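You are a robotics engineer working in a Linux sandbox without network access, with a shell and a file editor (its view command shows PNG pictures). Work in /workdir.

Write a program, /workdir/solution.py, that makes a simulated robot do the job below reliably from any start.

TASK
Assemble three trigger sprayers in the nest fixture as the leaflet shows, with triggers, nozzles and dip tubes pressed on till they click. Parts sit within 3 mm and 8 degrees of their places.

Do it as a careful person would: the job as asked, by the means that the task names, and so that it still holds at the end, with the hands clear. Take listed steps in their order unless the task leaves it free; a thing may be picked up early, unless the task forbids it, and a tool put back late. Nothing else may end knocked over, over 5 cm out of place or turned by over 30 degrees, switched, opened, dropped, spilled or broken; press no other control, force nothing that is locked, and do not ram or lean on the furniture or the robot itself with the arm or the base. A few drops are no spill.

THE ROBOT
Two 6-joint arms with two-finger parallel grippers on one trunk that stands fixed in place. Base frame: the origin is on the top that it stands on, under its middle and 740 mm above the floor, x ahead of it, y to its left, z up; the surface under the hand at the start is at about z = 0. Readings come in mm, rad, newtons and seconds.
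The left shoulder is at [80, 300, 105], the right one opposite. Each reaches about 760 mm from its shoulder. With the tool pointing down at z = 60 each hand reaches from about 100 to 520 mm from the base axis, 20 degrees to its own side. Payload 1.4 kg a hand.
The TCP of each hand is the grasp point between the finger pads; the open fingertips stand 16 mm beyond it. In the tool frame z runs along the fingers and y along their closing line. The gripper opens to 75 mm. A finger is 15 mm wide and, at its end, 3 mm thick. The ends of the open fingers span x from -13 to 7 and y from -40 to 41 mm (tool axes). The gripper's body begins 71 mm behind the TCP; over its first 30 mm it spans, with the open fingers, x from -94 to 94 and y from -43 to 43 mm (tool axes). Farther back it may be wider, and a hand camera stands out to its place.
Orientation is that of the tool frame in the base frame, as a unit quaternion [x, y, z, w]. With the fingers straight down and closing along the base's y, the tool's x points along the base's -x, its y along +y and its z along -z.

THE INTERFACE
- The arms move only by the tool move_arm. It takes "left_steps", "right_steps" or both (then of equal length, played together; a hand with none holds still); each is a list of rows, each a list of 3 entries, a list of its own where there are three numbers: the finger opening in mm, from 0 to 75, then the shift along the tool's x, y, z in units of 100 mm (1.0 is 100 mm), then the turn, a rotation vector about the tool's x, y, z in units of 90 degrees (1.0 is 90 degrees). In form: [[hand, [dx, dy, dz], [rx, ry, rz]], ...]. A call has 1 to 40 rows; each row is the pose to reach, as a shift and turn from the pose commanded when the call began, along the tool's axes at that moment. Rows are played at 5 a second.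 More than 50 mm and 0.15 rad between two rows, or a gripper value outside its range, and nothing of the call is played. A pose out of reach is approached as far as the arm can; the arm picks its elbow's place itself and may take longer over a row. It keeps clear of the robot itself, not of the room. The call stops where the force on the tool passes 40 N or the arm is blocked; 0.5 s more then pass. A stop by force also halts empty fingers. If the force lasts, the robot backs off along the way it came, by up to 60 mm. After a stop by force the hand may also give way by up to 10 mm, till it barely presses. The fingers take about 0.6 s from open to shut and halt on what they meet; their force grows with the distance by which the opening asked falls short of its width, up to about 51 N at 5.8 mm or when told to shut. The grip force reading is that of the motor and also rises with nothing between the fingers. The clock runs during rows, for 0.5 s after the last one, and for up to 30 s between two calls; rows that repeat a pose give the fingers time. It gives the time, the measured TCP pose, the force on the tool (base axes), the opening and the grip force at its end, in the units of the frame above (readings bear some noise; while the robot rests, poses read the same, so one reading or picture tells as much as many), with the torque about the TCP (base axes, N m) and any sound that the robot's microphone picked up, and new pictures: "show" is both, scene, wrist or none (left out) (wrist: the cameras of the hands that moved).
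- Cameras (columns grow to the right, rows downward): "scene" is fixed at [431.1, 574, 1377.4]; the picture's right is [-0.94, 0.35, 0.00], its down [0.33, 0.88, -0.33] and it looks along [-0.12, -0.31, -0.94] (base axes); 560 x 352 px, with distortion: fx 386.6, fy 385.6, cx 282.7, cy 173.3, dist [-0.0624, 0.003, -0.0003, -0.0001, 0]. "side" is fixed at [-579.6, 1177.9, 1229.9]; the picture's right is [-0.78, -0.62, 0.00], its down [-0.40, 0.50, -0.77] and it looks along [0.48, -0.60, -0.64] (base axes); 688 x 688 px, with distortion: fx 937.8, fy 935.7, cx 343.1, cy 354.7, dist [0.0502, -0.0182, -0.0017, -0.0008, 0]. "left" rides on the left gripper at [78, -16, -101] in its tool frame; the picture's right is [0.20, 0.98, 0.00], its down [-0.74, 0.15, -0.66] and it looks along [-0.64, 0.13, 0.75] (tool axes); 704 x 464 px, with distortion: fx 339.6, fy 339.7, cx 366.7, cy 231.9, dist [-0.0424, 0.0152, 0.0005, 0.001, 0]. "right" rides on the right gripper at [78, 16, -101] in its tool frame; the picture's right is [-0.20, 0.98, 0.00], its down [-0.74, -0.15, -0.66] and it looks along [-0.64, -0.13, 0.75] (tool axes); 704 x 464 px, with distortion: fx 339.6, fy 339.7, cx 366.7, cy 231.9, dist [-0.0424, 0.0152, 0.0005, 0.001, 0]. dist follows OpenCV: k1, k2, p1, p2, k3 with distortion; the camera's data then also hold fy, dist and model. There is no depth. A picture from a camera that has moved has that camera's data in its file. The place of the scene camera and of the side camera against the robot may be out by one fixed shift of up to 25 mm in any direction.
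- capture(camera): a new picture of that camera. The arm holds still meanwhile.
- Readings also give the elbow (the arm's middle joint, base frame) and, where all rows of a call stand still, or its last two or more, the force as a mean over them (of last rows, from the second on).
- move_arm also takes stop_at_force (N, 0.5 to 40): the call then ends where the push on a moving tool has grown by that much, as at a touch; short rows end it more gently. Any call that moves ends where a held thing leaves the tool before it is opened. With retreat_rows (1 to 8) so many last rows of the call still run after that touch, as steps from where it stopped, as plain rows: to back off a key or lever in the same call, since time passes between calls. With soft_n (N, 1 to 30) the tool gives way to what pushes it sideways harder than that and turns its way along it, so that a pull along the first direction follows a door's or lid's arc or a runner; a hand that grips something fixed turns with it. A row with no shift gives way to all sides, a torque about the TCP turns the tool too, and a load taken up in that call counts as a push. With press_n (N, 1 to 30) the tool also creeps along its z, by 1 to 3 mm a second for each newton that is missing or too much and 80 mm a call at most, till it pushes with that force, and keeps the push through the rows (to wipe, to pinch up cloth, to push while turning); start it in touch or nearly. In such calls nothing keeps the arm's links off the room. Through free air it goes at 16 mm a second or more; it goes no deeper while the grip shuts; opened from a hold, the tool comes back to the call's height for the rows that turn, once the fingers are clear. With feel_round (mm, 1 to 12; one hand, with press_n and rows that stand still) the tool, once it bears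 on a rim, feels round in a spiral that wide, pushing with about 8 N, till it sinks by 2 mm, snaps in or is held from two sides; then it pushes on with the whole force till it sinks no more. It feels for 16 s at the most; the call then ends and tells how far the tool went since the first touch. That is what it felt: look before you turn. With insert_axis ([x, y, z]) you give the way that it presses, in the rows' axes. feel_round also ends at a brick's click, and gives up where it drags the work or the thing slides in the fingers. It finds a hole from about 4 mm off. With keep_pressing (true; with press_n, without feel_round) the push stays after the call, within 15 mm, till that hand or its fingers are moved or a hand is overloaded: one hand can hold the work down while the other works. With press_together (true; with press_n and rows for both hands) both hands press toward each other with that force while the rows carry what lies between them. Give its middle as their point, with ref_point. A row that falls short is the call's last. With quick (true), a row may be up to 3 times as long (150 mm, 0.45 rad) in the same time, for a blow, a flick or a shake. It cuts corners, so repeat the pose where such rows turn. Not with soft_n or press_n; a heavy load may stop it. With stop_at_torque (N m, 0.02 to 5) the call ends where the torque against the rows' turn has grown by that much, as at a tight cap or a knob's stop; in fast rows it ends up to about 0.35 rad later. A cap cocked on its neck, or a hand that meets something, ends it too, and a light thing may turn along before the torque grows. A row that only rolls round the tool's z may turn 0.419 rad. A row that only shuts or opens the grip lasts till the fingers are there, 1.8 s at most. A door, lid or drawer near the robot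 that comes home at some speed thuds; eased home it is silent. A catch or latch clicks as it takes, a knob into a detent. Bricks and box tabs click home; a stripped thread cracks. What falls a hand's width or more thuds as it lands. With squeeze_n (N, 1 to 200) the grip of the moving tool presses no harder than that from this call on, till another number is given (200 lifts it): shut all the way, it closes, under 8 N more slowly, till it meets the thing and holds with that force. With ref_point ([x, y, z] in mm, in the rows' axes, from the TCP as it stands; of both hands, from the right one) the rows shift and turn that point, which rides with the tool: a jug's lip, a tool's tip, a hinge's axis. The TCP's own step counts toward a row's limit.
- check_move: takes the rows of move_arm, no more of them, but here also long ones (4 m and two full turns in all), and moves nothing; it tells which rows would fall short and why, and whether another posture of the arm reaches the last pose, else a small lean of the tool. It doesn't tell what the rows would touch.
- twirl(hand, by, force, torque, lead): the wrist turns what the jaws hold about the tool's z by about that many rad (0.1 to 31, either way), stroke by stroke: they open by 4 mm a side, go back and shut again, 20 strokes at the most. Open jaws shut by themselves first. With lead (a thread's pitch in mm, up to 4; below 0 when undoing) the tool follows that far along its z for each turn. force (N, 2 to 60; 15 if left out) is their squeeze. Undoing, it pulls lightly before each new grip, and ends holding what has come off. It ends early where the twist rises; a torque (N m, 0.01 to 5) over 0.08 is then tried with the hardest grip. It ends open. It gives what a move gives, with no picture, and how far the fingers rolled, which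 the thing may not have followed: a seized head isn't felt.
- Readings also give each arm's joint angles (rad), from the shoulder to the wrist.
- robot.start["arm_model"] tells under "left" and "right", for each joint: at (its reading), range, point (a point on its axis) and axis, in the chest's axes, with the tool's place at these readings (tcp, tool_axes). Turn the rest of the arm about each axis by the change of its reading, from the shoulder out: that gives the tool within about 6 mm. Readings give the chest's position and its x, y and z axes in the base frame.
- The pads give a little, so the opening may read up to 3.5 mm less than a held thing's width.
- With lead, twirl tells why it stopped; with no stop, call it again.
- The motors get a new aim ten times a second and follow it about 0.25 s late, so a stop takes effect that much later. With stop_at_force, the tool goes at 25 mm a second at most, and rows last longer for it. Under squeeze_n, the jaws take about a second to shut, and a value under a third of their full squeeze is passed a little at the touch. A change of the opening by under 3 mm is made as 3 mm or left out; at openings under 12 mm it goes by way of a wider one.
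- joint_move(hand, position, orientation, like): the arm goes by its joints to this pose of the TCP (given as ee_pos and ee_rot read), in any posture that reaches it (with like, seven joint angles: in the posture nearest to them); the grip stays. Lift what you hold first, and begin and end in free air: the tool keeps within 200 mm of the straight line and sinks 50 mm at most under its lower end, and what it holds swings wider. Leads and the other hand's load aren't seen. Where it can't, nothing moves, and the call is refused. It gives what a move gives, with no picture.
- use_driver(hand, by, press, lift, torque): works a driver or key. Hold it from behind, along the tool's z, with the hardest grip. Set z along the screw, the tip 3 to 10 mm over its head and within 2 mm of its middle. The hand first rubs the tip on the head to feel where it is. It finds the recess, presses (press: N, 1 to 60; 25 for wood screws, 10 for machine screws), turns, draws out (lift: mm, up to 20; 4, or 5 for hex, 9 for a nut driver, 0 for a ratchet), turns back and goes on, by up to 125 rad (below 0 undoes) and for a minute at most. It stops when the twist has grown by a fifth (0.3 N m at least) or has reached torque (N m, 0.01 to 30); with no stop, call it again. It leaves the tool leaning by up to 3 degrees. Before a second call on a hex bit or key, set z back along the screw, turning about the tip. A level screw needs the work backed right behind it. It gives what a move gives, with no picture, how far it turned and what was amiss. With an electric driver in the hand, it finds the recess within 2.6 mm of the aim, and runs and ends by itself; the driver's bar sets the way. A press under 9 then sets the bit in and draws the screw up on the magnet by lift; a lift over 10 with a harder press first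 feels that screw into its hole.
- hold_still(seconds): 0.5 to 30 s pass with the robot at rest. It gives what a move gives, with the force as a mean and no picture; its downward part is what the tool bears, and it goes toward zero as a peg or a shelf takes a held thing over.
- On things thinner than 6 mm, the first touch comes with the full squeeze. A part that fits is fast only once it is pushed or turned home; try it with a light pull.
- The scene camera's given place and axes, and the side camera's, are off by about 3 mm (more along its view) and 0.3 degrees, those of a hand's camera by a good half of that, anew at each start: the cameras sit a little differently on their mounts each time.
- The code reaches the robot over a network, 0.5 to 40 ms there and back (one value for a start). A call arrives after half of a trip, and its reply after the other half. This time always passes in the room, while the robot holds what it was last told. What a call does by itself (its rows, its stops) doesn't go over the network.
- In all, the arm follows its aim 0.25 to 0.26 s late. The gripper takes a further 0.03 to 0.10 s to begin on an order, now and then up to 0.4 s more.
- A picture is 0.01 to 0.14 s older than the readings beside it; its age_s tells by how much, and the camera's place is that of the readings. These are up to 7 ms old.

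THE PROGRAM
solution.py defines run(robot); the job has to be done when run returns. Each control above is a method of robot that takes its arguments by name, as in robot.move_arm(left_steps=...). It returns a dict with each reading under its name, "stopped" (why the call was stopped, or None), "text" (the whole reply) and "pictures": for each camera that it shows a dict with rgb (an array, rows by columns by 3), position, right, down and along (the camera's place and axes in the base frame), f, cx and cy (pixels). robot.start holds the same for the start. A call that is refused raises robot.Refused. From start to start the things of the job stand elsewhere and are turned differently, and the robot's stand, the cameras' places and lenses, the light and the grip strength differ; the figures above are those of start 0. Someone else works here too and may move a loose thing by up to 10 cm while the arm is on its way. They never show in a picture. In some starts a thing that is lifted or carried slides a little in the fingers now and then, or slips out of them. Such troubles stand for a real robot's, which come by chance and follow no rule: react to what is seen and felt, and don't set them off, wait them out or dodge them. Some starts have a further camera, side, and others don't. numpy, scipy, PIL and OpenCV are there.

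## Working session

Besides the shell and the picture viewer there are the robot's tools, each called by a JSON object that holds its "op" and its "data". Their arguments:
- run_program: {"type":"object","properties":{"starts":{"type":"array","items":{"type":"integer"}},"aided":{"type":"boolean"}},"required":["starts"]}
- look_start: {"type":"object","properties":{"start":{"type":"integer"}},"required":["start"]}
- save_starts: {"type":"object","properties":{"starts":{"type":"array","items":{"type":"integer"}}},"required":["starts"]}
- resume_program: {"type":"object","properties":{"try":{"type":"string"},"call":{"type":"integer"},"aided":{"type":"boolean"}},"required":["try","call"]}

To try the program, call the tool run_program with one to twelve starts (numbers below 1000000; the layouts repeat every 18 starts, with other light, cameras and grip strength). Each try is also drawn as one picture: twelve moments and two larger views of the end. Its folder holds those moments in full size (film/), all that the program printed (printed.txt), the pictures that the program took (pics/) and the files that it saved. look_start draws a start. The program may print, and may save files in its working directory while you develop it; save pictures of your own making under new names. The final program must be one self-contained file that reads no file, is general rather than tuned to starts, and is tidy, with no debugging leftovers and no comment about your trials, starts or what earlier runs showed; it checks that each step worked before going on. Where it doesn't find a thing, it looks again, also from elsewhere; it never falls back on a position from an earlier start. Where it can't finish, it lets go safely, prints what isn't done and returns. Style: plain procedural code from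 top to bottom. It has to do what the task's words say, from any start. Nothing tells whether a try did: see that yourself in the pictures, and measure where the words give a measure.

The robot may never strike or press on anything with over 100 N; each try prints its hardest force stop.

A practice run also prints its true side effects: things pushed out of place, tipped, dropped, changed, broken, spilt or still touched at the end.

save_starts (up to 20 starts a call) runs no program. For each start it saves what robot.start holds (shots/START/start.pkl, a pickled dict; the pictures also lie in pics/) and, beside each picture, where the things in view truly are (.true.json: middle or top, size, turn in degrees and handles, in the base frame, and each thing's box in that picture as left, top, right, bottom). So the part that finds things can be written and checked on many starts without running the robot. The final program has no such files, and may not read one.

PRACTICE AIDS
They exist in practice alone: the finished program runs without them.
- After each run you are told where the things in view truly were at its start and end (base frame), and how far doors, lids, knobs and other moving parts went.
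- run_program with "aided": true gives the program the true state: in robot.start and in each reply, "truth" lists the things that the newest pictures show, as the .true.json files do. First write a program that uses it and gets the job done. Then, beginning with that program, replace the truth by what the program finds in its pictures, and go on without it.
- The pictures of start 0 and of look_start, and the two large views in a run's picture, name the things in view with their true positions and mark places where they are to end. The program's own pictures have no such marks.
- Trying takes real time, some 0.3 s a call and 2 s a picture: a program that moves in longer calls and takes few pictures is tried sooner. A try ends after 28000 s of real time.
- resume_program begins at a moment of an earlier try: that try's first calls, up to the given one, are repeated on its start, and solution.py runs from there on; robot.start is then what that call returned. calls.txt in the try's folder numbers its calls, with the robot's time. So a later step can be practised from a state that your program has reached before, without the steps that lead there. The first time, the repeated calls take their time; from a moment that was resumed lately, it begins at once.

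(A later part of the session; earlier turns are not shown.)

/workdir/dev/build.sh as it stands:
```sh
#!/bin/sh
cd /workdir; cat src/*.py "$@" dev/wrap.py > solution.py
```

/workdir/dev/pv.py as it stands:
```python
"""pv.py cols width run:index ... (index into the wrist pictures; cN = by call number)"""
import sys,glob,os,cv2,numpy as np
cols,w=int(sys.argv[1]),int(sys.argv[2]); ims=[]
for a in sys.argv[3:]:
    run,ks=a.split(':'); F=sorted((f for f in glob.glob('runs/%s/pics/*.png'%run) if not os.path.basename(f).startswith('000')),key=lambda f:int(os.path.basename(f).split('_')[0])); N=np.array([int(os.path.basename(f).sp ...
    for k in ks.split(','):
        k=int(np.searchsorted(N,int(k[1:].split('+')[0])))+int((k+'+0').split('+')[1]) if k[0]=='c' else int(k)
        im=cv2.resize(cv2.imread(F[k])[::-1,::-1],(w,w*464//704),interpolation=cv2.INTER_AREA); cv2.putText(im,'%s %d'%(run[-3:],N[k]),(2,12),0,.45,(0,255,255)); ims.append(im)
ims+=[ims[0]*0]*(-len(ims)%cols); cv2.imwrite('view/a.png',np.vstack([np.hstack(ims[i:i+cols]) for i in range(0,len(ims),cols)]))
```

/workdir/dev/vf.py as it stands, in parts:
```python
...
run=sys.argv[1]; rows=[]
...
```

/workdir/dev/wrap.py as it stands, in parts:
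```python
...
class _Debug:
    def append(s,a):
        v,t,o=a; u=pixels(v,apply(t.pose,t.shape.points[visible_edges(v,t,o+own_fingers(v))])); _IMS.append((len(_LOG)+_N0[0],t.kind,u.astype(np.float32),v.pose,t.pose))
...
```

{"op": "run_program", "data": {"starts": [230,231,232,233,234,235,236,237,238,239,240,241]}}

```text
start 230: the program ran to its end; ended at 911 s after 591 calls; force stops 0; side effects: none; picture: runs/040_start230/film.png
truly, at the start (base frame, mm): sprayer body middle [285.0, 450.0, 35.0], turned -56.0 degrees; pump piston middle [183.0, -238.0, 10.0], turned -73.0 degrees; sprayer body middle [471.0, 539.0, 35.0], turned 89.0 degrees; pump piston middle [275.0, -335.0, 10.0], turned 172.0 degrees; sprayer body middle [269.0, 557.0, 35.0], turned 40.0 degrees; blue trigger middle [274.0, 180.0, 7.0], turned -128.0 degrees; blue nozzle middle [110.0, -145.0, 8.0], turned -158.0 degrees; dip tube middle [285.0, 384.0, 20.0], turned -90.0 degrees; blue trigger middle [238.0, 90.0, 7.0], turned -179.0 degrees; blue nozzle middle [335.0, 114.0, 8.0], turned 126.0 degrees; dip tube middle [285.0, 336.0, 20.0], turned -90.0 degrees; blue trigger middle [318.0, 50.0, 7.0], turned 175.0 degrees; blue nozzle middle [151.0, 96.0, 8.0], turned -119.0 degrees; dip tube middle [285.0, 288.0, 20.0], turned -90.0 degrees; leaflet middle [630.0, 96.0, 133.0], turned -96.0 degrees
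truly, at the end (base frame, mm): sprayer body middle [422.0, 184.0, 51.0], turned -90.0 degrees; pump piston middle [418.0, 100.0, 61.0], turned 18.0 degrees; sprayer body middle [422.0, 15.0, 51.0], turned -90.0 degrees; pump piston middle [417.0, 15.0, 61.0], turned -148.0 degrees; sprayer body middle [422.0, 100.0, 51.0], turned -90.0 degrees; blue trigger middle [420.0, 100.0, 76.0], turned -90.0 degrees; blue nozzle middle [435.0, 15.0, 84.0], turned 0.0 degrees; dip tube middle [344.0, 15.0, 45.0], turned -90.0 degrees; blue trigger middle [420.0, 15.0, 76.0], turned -91.0 degrees; blue nozzle middle [435.0, 100.0, 84.0], turned 179.0 degrees; dip tube middle [344.0, 100.0, 45.0], turned -90.0 degrees; blue trigger middle [420.0, 184.0, 76.0], turned -90.0 degrees; blue nozzle middle [435.0, 184.0, 84.0], turned -91.0 degrees; dip tube middle [344.0, 184.0, 45.0], turned -90.0 degrees

start 231: the program ran to its end; ended at 1091 s after 658 calls; force stops 0; side effects: none; picture: runs/040_start231/film.png
truly, at the start (base frame, mm): sprayer body middle [461.0, 463.0, 35.0], turned 153.0 degrees; pump piston middle [121.0, 91.0, 10.0], turned -18.0 degrees; sprayer body middle [188.0, 196.0, 35.0], turned -177.0 degrees; pump piston middle [225.0, 22.0, 10.0], turned 72.0 degrees; sprayer body middle [262.0, 476.0, 39.0], turned 72.0 degrees; pump piston middle [196.0, -8.0, 10.0], turned 83.0 degrees; blue trigger middle [428.0, -309.0, 7.0], turned 116.0 degrees; blue nozzle middle [59.0, -74.0, 8.0], turned 129.0 degrees; dip tube middle [185.0, 384.0, 20.0], turned -90.0 degrees; blue trigger middle [332.0, -123.0, 7.0], turned -162.0 degrees; blue nozzle middle [332.0, -58.0, 8.0], turned 35.0 degrees; dip tube middle [185.0, 336.0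, 20.0], turned -90.0 degrees; blue trigger middle [242.0, 216.0, 7.0], turned 169.0 degrees; blue nozzle middle [-21.0, -127.0, 8.0], turned 134.0 degrees; dip tube middle [185.0, 288.0, 20.0], turned -90.0 degrees; leaflet middle [498.0, -10.0, 133.0], turned -99.0 degrees
truly, at the end (base frame, mm): sprayer body middle [322.0, 15.0, 51.0], turned -90.0 degrees; pump piston middle [318.0, 15.0, 61.0], turned -100.0 degrees; sprayer body middle [322.0, 185.0, 51.0], turned -90.0 degrees; pump piston middle [317.0, 185.0, 61.0], turned 132.0 degrees; sprayer body middle [322.0, 100.0, 51.0], turned -90.0 degrees; pump piston middle [318.0, 100.0, 61.0], turned 151.0 degrees; blue trigger middle [320.0, 100.0, 76.0], turned -90.0 degrees; blue nozzle middle [335.0, 100.0, 84.0], turned 89.0 degrees; dip tube middle [244.0, 185.0, 45.0], turned -90.0 degrees; blue trigger middle [320.0, 15.0, 76.0], turned -90.0 degrees; blue nozzle middle [335.0, 185.0, 84.0], turned 90.0 degrees; dip tube middle [244.0, 15.0, 45.0], turned -90.0 degrees; blue trigger middle [320.0, 185.0, 76.0], turned -90.0 degrees; blue nozzle middle [335.0, 15.0, 84.0], turned 179.0 degrees; dip tube middle [244.0, 100.0, 45.0], turned -90.0 degrees

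start 232: the program ran to its end; ended at 1071 s after 678 calls; force stops 0; side effects: none; picture: runs/040_start232/film.png
truly, at the start (base frame, mm): sprayer body middle [593.0, 563.0, 35.0], turned 168.0 degrees; pump piston middle [346.0, 247.0, 10.0], turned 63.0 degrees; sprayer body middle [140.0, 479.0, 35.0], turned 20.0 degrees; pump piston middle [563.0, 22.0, 10.0], turned 118.0 degrees; sprayer body middle [280.0, 184.0, 35.0], turned -21.0 degrees; pump piston middle [157.0, -38.0, 10.0], turned 161.0 degrees; blue trigger middle [299.0, -209.0, 6.0], turned 68.0 degrees; blue nozzle middle [180.0, -2.0, 8.0], turned 31.0 degrees; dip tube middle [285.0, 484.0, 20.0], turned -90.0 degrees; blue trigger middle [384.0, -287.0, 7.0], turned -61.0 degrees; blue nozzle middle [500.0, -71.0, 8.0], turned 176.0 degrees; dip tube middle [285.0, 436.0, 20.0], turned -90.0 degrees; blue trigger middle [101.0, -159.0, 7.0], turned -2.0 degrees; blue nozzle middle [309.0, 76.0, 8.0], turned -62.0 degrees; dip tube middle [285.0, 388.0, 20.0], turned -90.0 degrees; leaflet middle [608.0, 265.0, 133.0], turned -90.0 degrees
truly, at the end (base frame, mm): sprayer body middle [422.0, 115.0, 51.0], turned -90.0 degrees; pump piston middle [417.0, 285.0, 61.0], turned 85.0 degrees; sprayer body middle [422.0, 285.0, 51.0], turned -90.0 degrees; pump piston middle [417.0, 115.0, 61.0], turned 121.0 degrees; sprayer body middle [422.0, 200.0, 51.0], turned -90.0 degrees; pump piston middle [418.0, 200.0, 61.0], turned -134.0 degrees; blue trigger middle [420.0, 115.0, 76.0], turned -90.0 degrees; blue nozzle middle [435.0, 285.0, 84.0], turned 90.0 degrees; dip tube middle [344.0, 115.0, 45.0], turned -90.0 degrees; blue trigger middle [420.0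, 285.0, 76.0], turned -90.0 degrees; blue nozzle middle [435.0, 115.0, 84.0], turned 180.0 degrees; dip tube middle [344.0, 200.0, 45.0], turned -90.0 degrees; blue trigger middle [420.0, 200.0, 76.0], turned -90.0 degrees; blue nozzle middle [435.0, 200.0, 84.0], turned -1.0 degrees; dip tube middle [344.0, 285.0, 45.0], turned -90.0 degrees

start 233: the program ran to its end; ended at 1499 s after 879 calls; force stops 0; side effects: none; picture: runs/040_start233/film.png
truly, at the start (base frame, mm): sprayer body middle [311.0, 224.0, 35.0], turned -70.0 degrees; pump piston middle [387.0, -206.0, 18.0], turned 34.0 degrees; sprayer body middle [333.0, 597.0, 32.0], turned 93.0 degrees; pump piston middle [148.0, -207.0, 10.0], turned 174.0 degrees; sprayer body middle [507.0, 477.0, 35.0], turned -9.0 degrees; pump piston middle [240.0, 189.0, 10.0], turned -114.0 degrees; blue trigger middle [184.0, -16.0, 7.0], turned -94.0 degrees; blue nozzle middle [408.0, -26.0, 16.0], turned -151.0 degrees; dip tube middle [285.0, 434.0, 20.0], turned -90.0 degrees; blue trigger middle [148.0, -129.0, 7.0], turned 31.0 degrees; blue nozzle middle [322.0, 9.0, 8.0], turned -74.0 degrees; dip tube middle [285.0, 386.0, 20.0], turned -90.0 degrees; blue trigger middle [196.0, 152.0, 7.0], turned 46.0 degrees; blue nozzle middle [287.0, -217.0, 16.0], turned 13.0 degrees; dip tube middle [285.0, 338.0, 20.0], turned -90.0 degrees; leaflet middle [617.0, 155.0, 133.0], turned -81.0 degrees
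truly, at the end (base frame, mm): sprayer body middle [422.0, 234.0, 51.0], turned -90.0 degrees; pump piston middle [417.0, 64.0, 61.0], turned 25.0 degrees; sprayer body middle [422.0, 65.0, 51.0], turned -90.0 degrees; pump piston middle [417.0, 149.0, 61.0], turned -1.0 degrees; sprayer body middle [422.0, 149.0, 51.0], turned -90.0 degrees; pump piston middle [417.0, 234.0, 61.0], turned 178.0 degrees; blue trigger middle [420.0, 235.0, 76.0], turned -90.0 degrees; blue nozzle middle [435.0, 149.0, 84.0], turned -90.0 degrees; dip tube middle [344.0, 65.0, 45.0], turned -90.0 degrees; blue trigger middle [420.0, 149.0, 76.0], turned -90.0 degrees; blue nozzle middle [435.0, 234.0, 84.0], turned -1.0 degrees; dip tube middle [344.0, 149.0, 45.0], turned -90.0 degrees; blue trigger middle [420.0, 65.0, 76.0], turned -90.0 degrees; blue nozzle middle [435.0, 65.0, 84.0], turned 0.0 degrees; dip tube middle [344.0, 234.0, 45.0], turned -90.0 degrees

start 234: the program ran to its end; ended at 956 s after 618 calls; force stops 0; side effects: none; picture: runs/040_start234/film.png
truly, at the start (base frame, mm): sprayer body middle [438.0, 565.0, 35.0], turned 78.0 degrees; pump piston middle [153.0, 13.0, 10.0], turned 55.0 degrees; sprayer body middle [196.0, 475.0, 32.0], turned -29.0 degrees; pump piston middle [197.0, -158.0, 10.0], turned 154.0 degrees; sprayer body middle [521.0, 382.0, 35.0], turned -60.0 degrees; pump piston middle [208.0, -277.0, 10.0], turned 22.0 degrees; blue trigger middle [309.0, -120.0, 15.0], turned -128.0 degrees; blue nozzle middle [313.0, -41.0, 8.0], turned -167.0 degrees; dip tube middle [285.0, 384.0, 20.0], turned -90.0 degrees; blue trigger middle [167.0, -233.0, 7.0], turned 168.0 degrees; blue nozzle middle [271.0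, 90.0, 8.0], turned 3.0 degrees; dip tube middle [285.0, 336.0, 20.0], turned -90.0 degrees; blue trigger middle [144.0, -36.0, 7.0], turned -158.0 degrees; blue nozzle middle [335.0, 102.0, 8.0], turned 151.0 degrees; dip tube middle [285.0, 288.0, 20.0], turned -90.0 degrees; leaflet middle [611.0, 116.0, 133.0], turned -94.0 degrees
truly, at the end (base frame, mm): sprayer body middle [422.0, 14.0, 51.0], turned -90.0 degrees; pump piston middle [417.0, 185.0, 61.0], turned 134.0 degrees; sprayer body middle [422.0, 100.0, 51.0], turned -90.0 degrees; pump piston middle [417.0, 15.0, 61.0], turned 70.0 degrees; sprayer body middle [422.0, 185.0, 51.0], turned -90.0 degrees; pump piston middle [418.0, 100.0, 61.0], turned -30.0 degrees; blue trigger middle [420.0, 100.0, 76.0], turned -90.0 degrees; blue nozzle middle [435.0, 185.0, 84.0], turned -91.0 degrees; dip tube middle [344.0, 14.0, 45.0], turned -90.0 degrees; blue trigger middle [420.0, 15.0, 76.0], turned -91.0 degrees; blue nozzle middle [435.0, 100.0, 84.0], turned -1.0 degrees; dip tube middle [344.0, 185.0, 45.0], turned -90.0 degrees; blue trigger middle [420.0, 185.0, 76.0], turned -91.0 degrees; blue nozzle middle [435.0, 14.0, 84.0], turned 179.0 degrees; dip tube middle [344.0, 100.0, 45.0], turned -90.0 degrees

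start 235: the program ran to its end; ended at 1097 s after 673 calls; force stops 0; side effects: none; picture: runs/040_start235/film.png
truly, at the start (base frame, mm): sprayer body middle [273.0, 480.0, 35.0], turned -16.0 degrees; pump piston middle [235.0, -32.0, 10.0], turned -114.0 degrees; sprayer body middle [505.0, 516.0, 35.0], turned 115.0 degrees; pump piston middle [419.0, -214.0, 10.0], turned 39.0 degrees; sprayer body middle [155.0, 186.0, 35.0], turned -59.0 degrees; pump piston middle [257.0, -120.0, 18.0], turned 148.0 degrees; blue trigger middle [168.0, -134.0, 7.0], turned 100.0 degrees; blue nozzle middle [284.0, 188.0, 8.0], turned 105.0 degrees; dip tube middle [235.0, 384.0, 20.0], turned -90.0 degrees; blue trigger middle [252.0, 21.0, 7.0], turned 135.0 degrees; blue nozzle middle [127.0, -260.0, 8.0], turned 70.0 degrees; dip tube middle [235.0, 336.0, 20.0], turned -90.0 degrees; blue trigger middle [469.0, -235.0, 7.0], turned 152.0 degrees; blue nozzle middle [143.0, 39.0, 8.0], turned -115.0 degrees; dip tube middle [235.0, 288.0, 20.0], turned -90.0 degrees; leaflet middle [564.0, 56.0, 133.0], turned -99.0 degrees
truly, at the end (base frame, mm): sprayer body middle [372.0, 184.0, 51.0], turned -90.0 degrees; pump piston middle [367.0, 185.0, 61.0], turned -60.0 degrees; sprayer body middle [372.0, 15.0, 51.0], turned -90.0 degrees; pump piston middle [367.0, 15.0, 61.0], turned 30.0 degrees; sprayer body middle [372.0, 99.0, 51.0], turned -90.0 degrees; pump piston middle [367.0, 99.0, 61.0], turned -147.0 degrees; blue trigger middle [370.0, 99.0, 76.0], turned -90.0 degrees; blue nozzle middle [385.0, 184.0, 84.0], turned 90.0 degrees; dip tube middle [294.0, 15.0, 45.0], turned -90.0 degrees; blue trigger middle [370.0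, 185.0, 76.0], turned -91.0 degrees; blue nozzle middle [385.0, 99.0, 84.0], turned 0.0 degrees; dip tube middle [294.0, 99.0, 45.0], turned -90.0 degrees; blue trigger middle [370.0, 15.0, 76.0], turned -90.0 degrees; blue nozzle middle [385.0, 15.0, 84.0], turned -179.0 degrees; dip tube middle [294.0, 184.0, 45.0], turned -90.0 degrees

start 236: the program ran to its end; ended at 1000 s after 648 calls; force stops 0; side effects: none; picture: runs/040_start236/film.png
truly, at the start (base frame, mm): sprayer body middle [166.0, 508.0, 35.0], turned -42.0 degrees; pump piston middle [465.0, -107.0, 10.0], turned 174.0 degrees; sprayer body middle [230.0, 282.0, 35.0], turned 20.0 degrees; pump piston middle [181.0, 151.0, 10.0], turned 118.0 degrees; sprayer body middle [306.0, 611.0, 35.0], turned 151.0 degrees; pump piston middle [495.0, 35.0, 10.0], turned -114.0 degrees; blue trigger middle [534.0, -183.0, 7.0], turned 23.0 degrees; blue nozzle middle [254.0, -221.0, 8.0], turned -73.0 degrees; dip tube middle [285.0, 484.0, 20.0], turned -90.0 degrees; blue trigger middle [496.0, 113.0, 7.0], turned 23.0 degrees; blue nozzle middle [315.0, -113.0, 16.0], turned -35.0 degrees; dip tube middle [285.0, 436.0, 20.0], turned -90.0 degrees; blue trigger middle [93.0, -134.0, 7.0], turned -107.0 degrees; blue nozzle middle [281.0, -158.0, 16.0], turned 136.0 degrees; dip tube middle [285.0, 388.0, 20.0], turned -90.0 degrees; leaflet middle [645.0, 150.0, 133.0], turned -94.0 degrees
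truly, at the end (base frame, mm): sprayer body middle [422.0, 284.0, 51.0], turned -90.0 degrees; pump piston middle [417.0, 285.0, 61.0], turned -150.0 degrees; sprayer body middle [422.0, 199.0, 51.0], turned -90.0 degrees; pump piston middle [417.0, 116.0, 61.0], turned 127.0 degrees; sprayer body middle [422.0, 115.0, 51.0], turned -90.0 degrees; pump piston middle [417.0, 200.0, 61.0], turned -89.0 degrees; blue trigger middle [420.0, 115.0, 76.0], turned -90.0 degrees; blue nozzle middle [435.0, 115.0, 84.0], turned -90.0 degrees; dip tube middle [344.0, 116.0, 45.0], turned -90.0 degrees; blue trigger middle [420.0, 200.0, 76.0], turned -90.0 degrees; blue nozzle middle [435.0, 284.0, 84.0], turned 0.0 degrees; dip tube middle [344.0, 199.0, 45.0], turned -91.0 degrees; blue trigger middle [420.0, 284.0, 76.0], turned -89.0 degrees; blue nozzle middle [435.0, 199.0, 84.0], turned 179.0 degrees; dip tube middle [344.0, 285.0, 45.0], turned -90.0 degrees

start 237: the program ran to its end; ended at 899 s after 586 calls; force stops 0; side effects: none; picture: runs/040_start237/film.png
truly, at the start (base frame, mm): sprayer body middle [124.0, 488.0, 35.0], turned -101.0 degrees; pump piston middle [298.0, -135.0, 18.0], turned 49.0 degrees; sprayer body middle [186.0, 158.0, 32.0], turned -72.0 degrees; pump piston middle [122.0, -103.0, 10.0], turned -11.0 degrees; sprayer body middle [294.0, 78.0, 35.0], turned 132.0 degrees; pump piston middle [270.0, 203.0, 10.0], turned -162.0 degrees; blue trigger middle [349.0, -198.0, 15.0], turned 154.0 degrees; blue nozzle middle [64.0, 56.0, 8.0], turned -105.0 degrees; dip tube middle [235.0, 434.0, 20.0], turned -90.0 degrees; blue trigger middle [141.0, -8.0, 7.0], turned 102.0 degrees; blue nozzle middle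 [259.0, -139.0, 16.0], turned 90.0 degrees; dip tube middle [235.0, 386.0, 20.0], turned -90.0 degrees; blue trigger middle [312.0, -71.0, 15.0], turned -178.0 degrees; blue nozzle middle [217.0, 37.0, 8.0], turned -54.0 degrees; dip tube middle [235.0, 338.0, 20.0], turned -90.0 degrees; leaflet middle [568.0, 174.0, 133.0], turned -81.0 degrees
truly, at the end (base frame, mm): sprayer body middle [372.0, 236.0, 51.0], turned -90.0 degrees; pump piston middle [367.0, 65.0, 61.0], turned 1.0 degrees; sprayer body middle [372.0, 65.0, 51.0], turned -90.0 degrees; pump piston middle [367.0, 236.0, 61.0], turned 77.0 degrees; sprayer body middle [372.0, 150.0, 51.0], turned -90.0 degrees; pump piston middle [367.0, 150.0, 61.0], turned -163.0 degrees; blue trigger middle [370.0, 65.0, 76.0], turned -90.0 degrees; blue nozzle middle [385.0, 150.0, 84.0], turned 179.0 degrees; dip tube middle [294.0, 151.0, 45.0], turned -90.0 degrees; blue trigger middle [370.0, 151.0, 76.0], turned -90.0 degrees; blue nozzle middle [385.0, 65.0, 84.0], turned 179.0 degrees; dip tube middle [294.0, 236.0, 45.0], turned -90.0 degrees; blue trigger middle [370.0, 236.0, 76.0], turned -90.0 degrees; blue nozzle middle [385.0, 236.0, 84.0], turned 0.0 degrees; dip tube middle [294.0, 65.0, 45.0], turned -90.0 degrees

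start 238: the program ran to its end; ended at 1087 s after 677 calls; force stops 0; side effects: none; picture: runs/040_start238/film.png
truly, at the start (base frame, mm): sprayer body middle [193.0, 194.0, 35.0], turned 82.0 degrees; pump piston middle [403.0, -111.0, 10.0], turned -17.0 degrees; sprayer body middle [580.0, 448.0, 35.0], turned -163.0 degrees; pump piston middle [294.0, 147.0, 10.0], turned 35.0 degrees; sprayer body middle [269.0, 568.0, 35.0], turned -120.0 degrees; pump piston middle [150.0, 16.0, 10.0], turned 165.0 degrees; blue trigger middle [233.0, -252.0, 8.0], turned 154.0 degrees; blue nozzle middle [240.0, 115.0, 8.0], turned -79.0 degrees; dip tube middle [235.0, 434.0, 20.0], turned -90.0 degrees; blue trigger middle [102.0, 40.0, 7.0], turned 89.0 degrees; blue nozzle middle [107.0, -72.0, 8.0], turned 61.0 degrees; dip tube middle [235.0, 386.0, 20.0], turned -90.0 degrees; blue trigger middle [280.0, -138.0, 19.0], turned 139.0 degrees; blue nozzle middle [438.0, -28.0, 8.0], turned 18.0 degrees; dip tube middle [235.0, 338.0, 20.0], turned -90.0 degrees; leaflet middle [586.0, 47.0, 133.0], turned -92.0 degrees
truly, at the end (base frame, mm): sprayer body middle [372.0, 64.0, 51.0], turned -90.0 degrees; pump piston middle [367.0, 150.0, 61.0], turned 35.0 degrees; sprayer body middle [372.0, 150.0, 51.0], turned -90.0 degrees; pump piston middle [367.0, 64.0, 61.0], turned 65.0 degrees; sprayer body middle [372.0, 235.0, 51.0], turned -90.0 degrees; pump piston middle [368.0, 235.0, 61.0], turned -146.0 degrees; blue trigger middle [370.0, 64.0, 76.0], turned -90.0 degrees; blue nozzle middle [385.0, 235.0, 84.0], turned -1.0 degrees; dip tube middle [294.0, 235.0, 45.0], turned -90.0 degrees; blue trigger middle [370.0,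 150.0, 76.0], turned -90.0 degrees; blue nozzle middle [385.0, 64.0, 84.0], turned 0.0 degrees; dip tube middle [294.0, 64.0, 45.0], turned -90.0 degrees; blue trigger middle [370.0, 235.0, 76.0], turned -91.0 degrees; blue nozzle middle [385.0, 150.0, 84.0], turned -1.0 degrees; dip tube middle [294.0, 150.0, 45.0], turned -90.0 degrees

start 239: the program ran to its end; ended at 1083 s after 664 calls; force stops 0; side effects: none; picture: runs/040_start239/film.png
truly, at the start (base frame, mm): sprayer body middle [370.0, 694.0, 34.0], turned 99.0 degrees; pump piston middle [285.0, 356.0, 10.0], turned -92.0 degrees; sprayer body middle [564.0, 571.0, 32.0], turned 177.0 degrees; pump piston middle [485.0, 130.0, 10.0], turned -118.0 degrees; sprayer body middle [167.0, 312.0, 35.0], turned -147.0 degrees; pump piston middle [327.0, 193.0, 10.0], turned -133.0 degrees; blue trigger middle [106.0, -22.0, 7.0], turned 116.0 degrees; blue nozzle middle [242.0, 176.0, 8.0], turned -134.0 degrees; dip tube middle [285.0, 584.0, 20.0], turned -90.0 degrees; blue trigger middle [561.0, 6.0, 7.0], turned 36.0 degrees; blue nozzle middle [289.0, -198.0, 8.0], turned 114.0 degrees; dip tube middle [285.0, 536.0, 20.0], turned -90.0 degrees; blue trigger middle [352.0, 263.0, 11.0], turned 75.0 degrees; blue nozzle middle [246.0, 74.0, 16.0], turned -132.0 degrees; dip tube middle [285.0, 488.0, 20.0], turned -90.0 degrees; leaflet middle [639.0, 280.0, 133.0], turned -87.0 degrees
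truly, at the end (base frame, mm): sprayer body middle [422.0, 215.0, 51.0], turned -90.0 degrees; pump piston middle [417.0, 301.0, 61.0], turned -111.0 degrees; sprayer body middle [422.0, 385.0, 51.0], turned -90.0 degrees; pump piston middle [417.0, 385.0, 61.0], turned -98.0 degrees; sprayer body middle [422.0, 300.0, 51.0], turned -90.0 degrees; pump piston middle [417.0, 216.0, 61.0], turned -107.0 degrees; blue trigger middle [420.0, 215.0, 76.0], turned -91.0 degrees; blue nozzle middle [435.0, 300.0, 84.0], turned -91.0 degrees; dip tube middle [344.0, 385.0, 45.0], turned -90.0 degrees; blue trigger middle [420.0, 385.0, 76.0], turned -90.0 degrees; blue nozzle middle [435.0, 385.0, 84.0], turned 179.0 degrees; dip tube middle [344.0, 215.0, 45.0], turned -90.0 degrees; blue trigger middle [420.0, 301.0, 76.0], turned -91.0 degrees; blue nozzle middle [435.0, 215.0, 84.0], turned -90.0 degrees; dip tube middle [344.0, 300.0, 45.0], turned -90.0 degrees

start 240: the program ran to its end; ended at 1021 s after 649 calls; force stops 0; side effects: none; picture: runs/040_start240/film.png
truly, at the start (base frame, mm): sprayer body middle [325.0, 297.0, 35.0], turned 4.0 degrees; pump piston middle [459.0, -8.0, 10.0], turned 74.0 degrees; sprayer body middle [512.0, 465.0, 35.0], turned 150.0 degrees; pump piston middle [319.0, 157.0, 10.0], turned 105.0 degrees; sprayer body middle [198.0, 255.0, 35.0], turned -162.0 degrees; pump piston middle [388.0, -23.0, 18.0], turned -62.0 degrees; blue trigger middle [174.0, -224.0, 7.0], turned 82.0 degrees; blue nozzle middle [206.0, 67.0, 8.0], turned -80.0 degrees; dip tube middle [285.0, 484.0, 20.0], turned -90.0 degrees; blue trigger middle [530.0, -163.0, 7.0], turned 111.0 degrees; blue nozzle middle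 [503.0, -111.0, 8.0], turned 136.0 degrees; dip tube middle [285.0, 436.0, 20.0], turned -90.0 degrees; blue trigger middle [280.0, -97.0, 15.0], turned 139.0 degrees; blue nozzle middle [301.0, 79.0, 8.0], turned -177.0 degrees; dip tube middle [285.0, 388.0, 20.0], turned -90.0 degrees; leaflet middle [603.0, 154.0, 133.0], turned -89.0 degrees
truly, at the end (base frame, mm): sprayer body middle [422.0, 200.0, 51.0], turned -90.0 degrees; pump piston middle [417.0, 115.0, 61.0], turned 105.0 degrees; sprayer body middle [422.0, 115.0, 51.0], turned -90.0 degrees; pump piston middle [417.0, 284.0, 61.0], turned 135.0 degrees; sprayer body middle [422.0, 285.0, 51.0], turned -89.0 degrees; pump piston middle [417.0, 200.0, 61.0], turned -22.0 degrees; blue trigger middle [420.0, 115.0, 76.0], turned -90.0 degrees; blue nozzle middle [435.0, 285.0, 84.0], turned 0.0 degrees; dip tube middle [344.0, 115.0, 45.0], turned -90.0 degrees; blue trigger middle [420.0, 200.0, 76.0], turned -90.0 degrees; blue nozzle middle [435.0, 115.0, 84.0], turned 180.0 degrees; dip tube middle [344.0, 200.0, 45.0], turned -90.0 degrees; blue trigger middle [420.0, 285.0, 76.0], turned -90.0 degrees; blue nozzle middle [435.0, 200.0, 84.0], turned -91.0 degrees; dip tube middle [344.0, 284.0, 45.0], turned -89.0 degrees

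start 241: the program ran to its end; ended at 1028 s after 640 calls; force stops 0; side effects: none; picture: runs/040_start241/film.png
truly, at the start (base frame, mm): sprayer body middle [319.0, 191.0, 35.0], turned 35.0 degrees; pump piston middle [170.0, -336.0, 10.0], turned -15.0 degrees; sprayer body middle [180.0, 46.0, 35.0], turned 56.0 degrees; pump piston middle [260.0, 151.0, 10.0], turned -168.0 degrees; sprayer body middle [311.0, 78.0, 35.0], turned 0.0 degrees; pump piston middle [535.0, -239.0, 10.0], turned 71.0 degrees; blue trigger middle [500.0, -265.0, 7.0], turned 167.0 degrees; blue nozzle middle [325.0, 8.0, 8.0], turned -157.0 degrees; dip tube middle [285.0, 384.0, 20.0], turned -90.0 degrees; blue trigger middle [107.0, -188.0, 7.0], turned -118.0 degrees; blue nozzle middle [323.0, -194.0, 16.0], turned -180.0 degrees; dip tube middle [285.0, 336.0, 20.0], turned -90.0 degrees; blue trigger middle [429.0, -60.0, 13.0], turned -156.0 degrees; blue nozzle middle [307.0, -110.0, 16.0], turned 92.0 degrees; dip tube middle [285.0, 288.0, 20.0], turned -90.0 degrees; leaflet middle [623.0, 42.0, 133.0], turned -99.0 degrees
truly, at the end (base frame, mm): sprayer body middle [422.0, 185.0, 51.0], turned -90.0 degrees; pump piston middle [417.0, 100.0, 61.0], turned -120.0 degrees; sprayer body middle [422.0, 100.0, 51.0], turned -90.0 degrees; pump piston middle [417.0, 186.0, 61.0], turned -134.0 degrees; sprayer body middle [422.0, 14.0, 51.0], turned -90.0 degrees; pump piston middle [417.0, 15.0, 61.0], turned 65.0 degrees; blue trigger middle [420.0, 100.0, 76.0], turned -90.0 degrees; blue nozzle middle [435.0, 185.0, 84.0], turned -90.0 degrees; dip tube middle [344.0, 100.0, 45.0], turned -90.0 degrees; blue trigger middle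 [420.0, 14.0, 76.0], turned -90.0 degrees; blue nozzle middle [435.0, 14.0, 84.0], turned 91.0 degrees; dip tube middle [344.0, 185.0, 45.0], turned -90.0 degrees; blue trigger middle [420.0, 185.0, 76.0], turned -90.0 degrees; blue nozzle middle [435.0, 100.0, 84.0], turned 90.0 degrees; dip tube middle [344.0, 15.0, 45.0], turned -90.0 degrees
```

```bash
cd /workdir && cat runs/040_*/printed.txt | head; python3 dev/vf.py 040 230:422:100 231:322:100 232:422:200 233:422:150 234:422:100 235:372:100 236:422:200 237:372:150 238:372:150 239:422:300 240:422:200 241:422:100
```

```text
230 .ggccc.ggbbb..ggg..ggaaa.ggccc.ggaaa.ggbbb.ggbbb.ggaaa.ggccc.ggccc.ggbbb.ggaaa.ggg.ggggc.ggg.ggggb.ggg.ggggaabc
231 .....ggccc..ggbbb.gg..ggaaa.ggccc.ggbbb.ggaaa.ggccc.ggg.ggbbb.ggg.ggaaa.ggaaa.ggccc.ggbbb.ggg.ggccccc.ggg.ggbbb.ggg.ggaaaabc
232 .ggccc.ggbbb.gg..ggaaa.ggccc.ggbbb.ggaaa.ggg.ggccc.ggg..ggbbb.ggg..gg..ggaaa.ggccc.ggbbb.ggaaa.ggg.ggccccc.ggg.ggbbb.ggg.ggaaaabc
233 .ggccc.ggbbb.gg...ggaaa.ggaaa.gg.a.ggg.ggg..ggccc.ggg.gg..a....a..b.a..b.a..c...........ggbbb.ggg.ggccc.ggg.ggbbb.ggg.ggaaa.ggccc.gg...g.ggaaa..ggbbb.ggg.ggccc.ggg.ggbbbbb.ggg.ggaaaaaaaaaabc
234 .ggccc.ggbbb.ggg.ggaaa.ggccc.ggaaa.ggbbb.ggccc.ggaaa.ggg.ggbbb.ggccc.ggbbb.ggaaa.ggg.ggggc.ggg.ggggggb.ggg.ggggaabc
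235 .....ggccc.ggbbb.ggg.ggaaa.ggccc.ggaaaaa.ggbbb.ggbbb.ggg.ggccc.ggg.ggaaa.ggaaa.ggccc.ggg..ggbbb.ggg.ggggc.ggg.ggggb.ggg.ggggaabc
236 .ggccc.ggbbb.gg..ggaaa.ggccc.ggbbb.ggaaa.ggccc.ggg.ggaaa.ggg..ggg.ggbbb.ggccc.ggbbb.ggaaa.ggg.ggccc.ggg.ggbbb.ggg.ggaaaabc
237 .ggccc.ggbbb.ggaaa.ggccc.ggbbb.ggaaa.ggccc.ggbbb.ggaaa.gga.ggccc.ggaaa.gg.bb.ggg.ggccc.ggg.ggbbb.ggg.ggaaaabc
238 .ggccc.gg..ggaaa.gg..ggbbb.ggaaa.ggccc.ggbbb..ggccc.ggbbb.gg..ggg..ggaaa.ggccc.gg..ggbbb.ggaaa.ggg.ggggggc.ggg.ggbgb.ggg.ggaaaabc
239 .ggbbb......gg..ggaaa.........ggccc.ggaaa.ggbbb.ggccc.ggaaa.ggg.ggbbb.ggg..ggccc.ggbbb.ggaaa.ggccc.ggg.ggbbb.ggg.ggaaa.ggg.ggcccabc
240 .ggccc.ggbbb.gg..gg...ggaaa.ggccc.ggbbb.ggaaa.ggccc.ggg.ggbbb.ggg.ggaaa.ggccc.ggbbb..ggaaa.ggg..ggccc.ggg.ggbbb.ggg.ggaaaabc
241 .ggaaa.ggbbb.ggg.ggccc.ggccc.ggaaaaa.ggbbb.ggccc.ggg.ggbbb.ggg.ggaaa.ggccc.ggbbb.ggaaa.ggg.gggga.ggg.ggggc.ggg.ggggbabc
```

View /workdir/view/a.png

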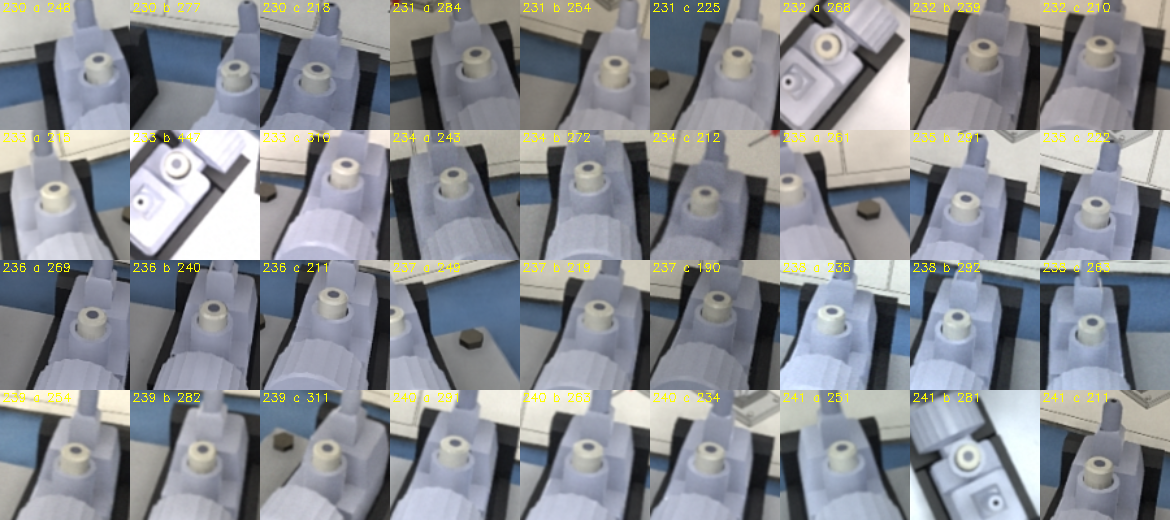

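```bash
cd /workdir && cat > /tmp/ev.py <<'EOF'
import subprocess,re
out=subprocess.run('python3 dev/vf.py 040 230:422:100 231:322:100 232:422:200 233:422:150 234:422:100 235:372:100 236:422:200 237:372:150 238:372:150 239:422:300 240:422:200 241:422:100',shell=True,capture_output=True,text=True).stdout
args=['040_start235:c261','040_start237:c249']
for l in out.strip().split('\n'):
    s,line=l.split()
    for m in re.finditer(r'(?<=\.)gg(?=\.|[abc]\.)',line):
        k=20+m.end(); args.append('040_start%s:%d,%d'%(s,k-1,k)); print(s,k,end='; ')
subprocess.run('python3 dev/pv.py 6 300 '+' '.join(args),shell=True)
EOF
python3 /tmp/ev.py
```

```text
231 40; 232 35; 232 89; 233 35; 233 52; 233 76; 233 152; 236 35; 237 77; 237 93; 238 29; 238 39; 238 80; 238 101; 239 34; 240 35; 240 39; 
```

View /workdir/view/a.png

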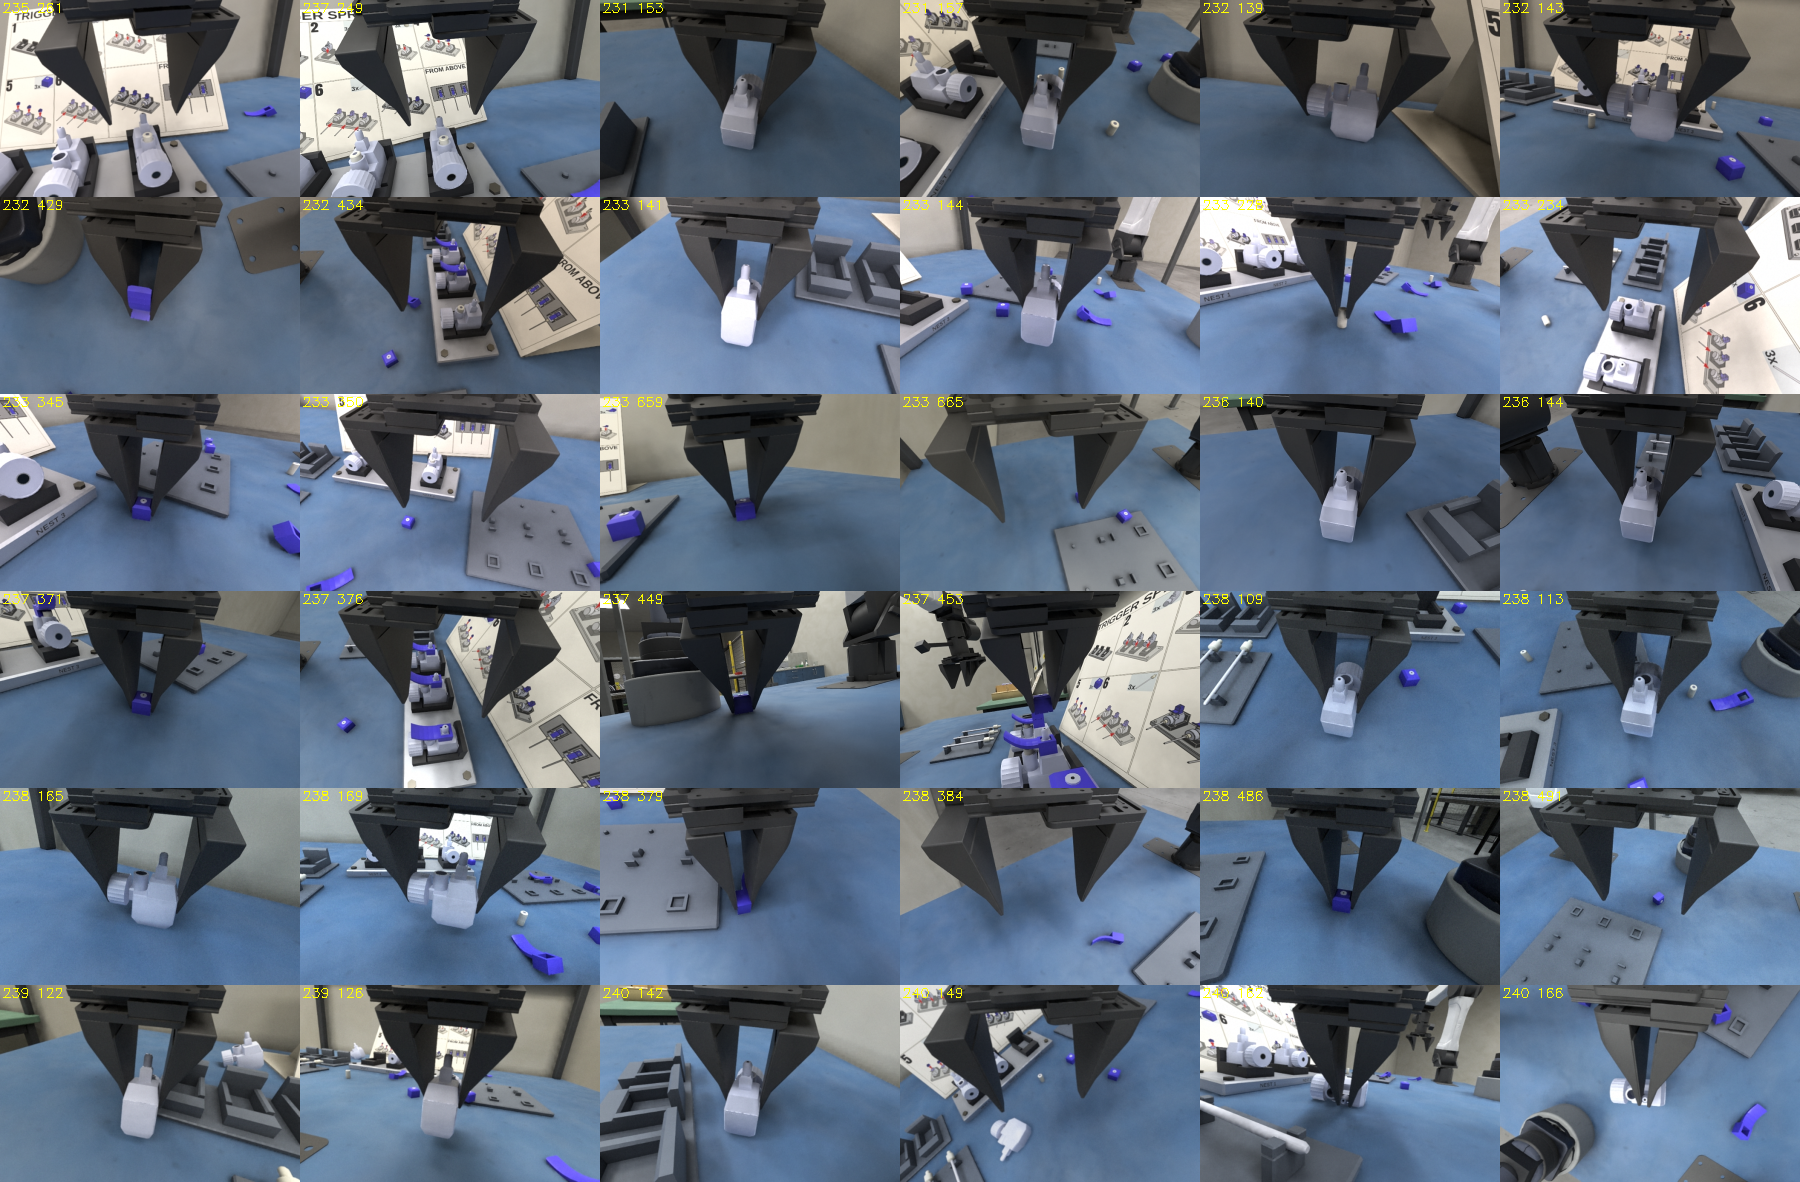

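```bash
cd /workdir; md5sum solution.py dev/final_v3.py.txt; python3 dev/pv.py 5 330 040_start233:68,69,70,71,72,73,77,112,113,114,115,116,117 && python3 - <<'EOF'
import cv2,glob,numpy as np
A=cv2.imread('view/a.png'); h=330*464//704
for i,(s,n) in enumerate(((235,261),(237,249))):
    im=cv2.imread(glob.glob('runs/040_start%d/pics/%d_*.png'%(s,n))[0])[::-1,::-1].copy()
    c=cv2.resize(cv2.getRectSubPix(im,(150,99),(340,318)),(330,h),interpolation=cv2.INTER_CUBIC); cv2.putText(c,str(s),(2,12),0,.45,(0,255,255))
    A[2*h:3*h,(3+i)*330:(4+i)*330]=c
cv2.imwrite('view/a.png',A)
EOF
```

```text
74e850d7118633e5ecaf668fea5296bf  solution.py
74e850d7118633e5ecaf668fea5296bf  dev/final_v3.py.txt
```

View /workdir/view/a.png

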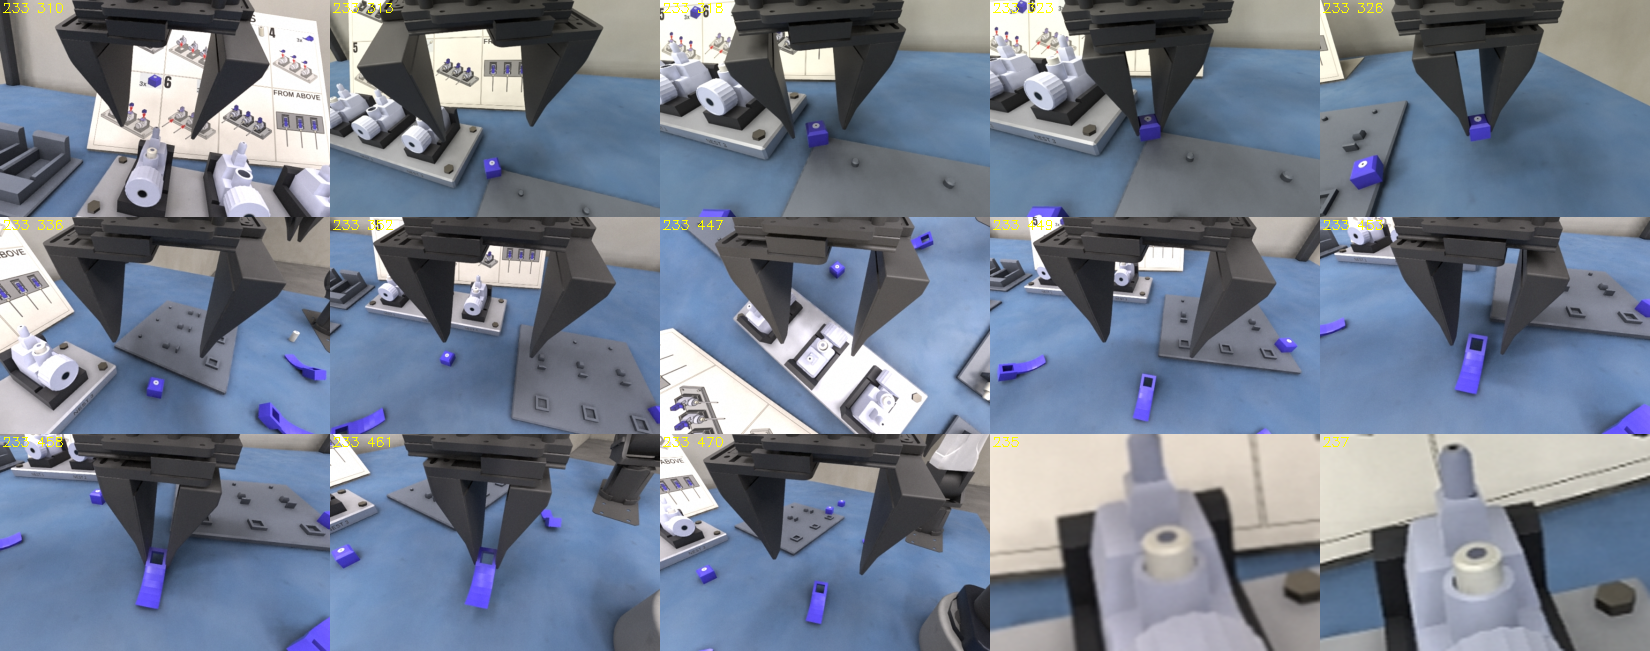

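```bash
cd /workdir && dev/build.sh && python3 dev/pv.py 6 280 040_start233:78,79,80,84,88,92,96,99,100,101,102,103,104,105,106,107,108,109
```

```text
(no output)
```

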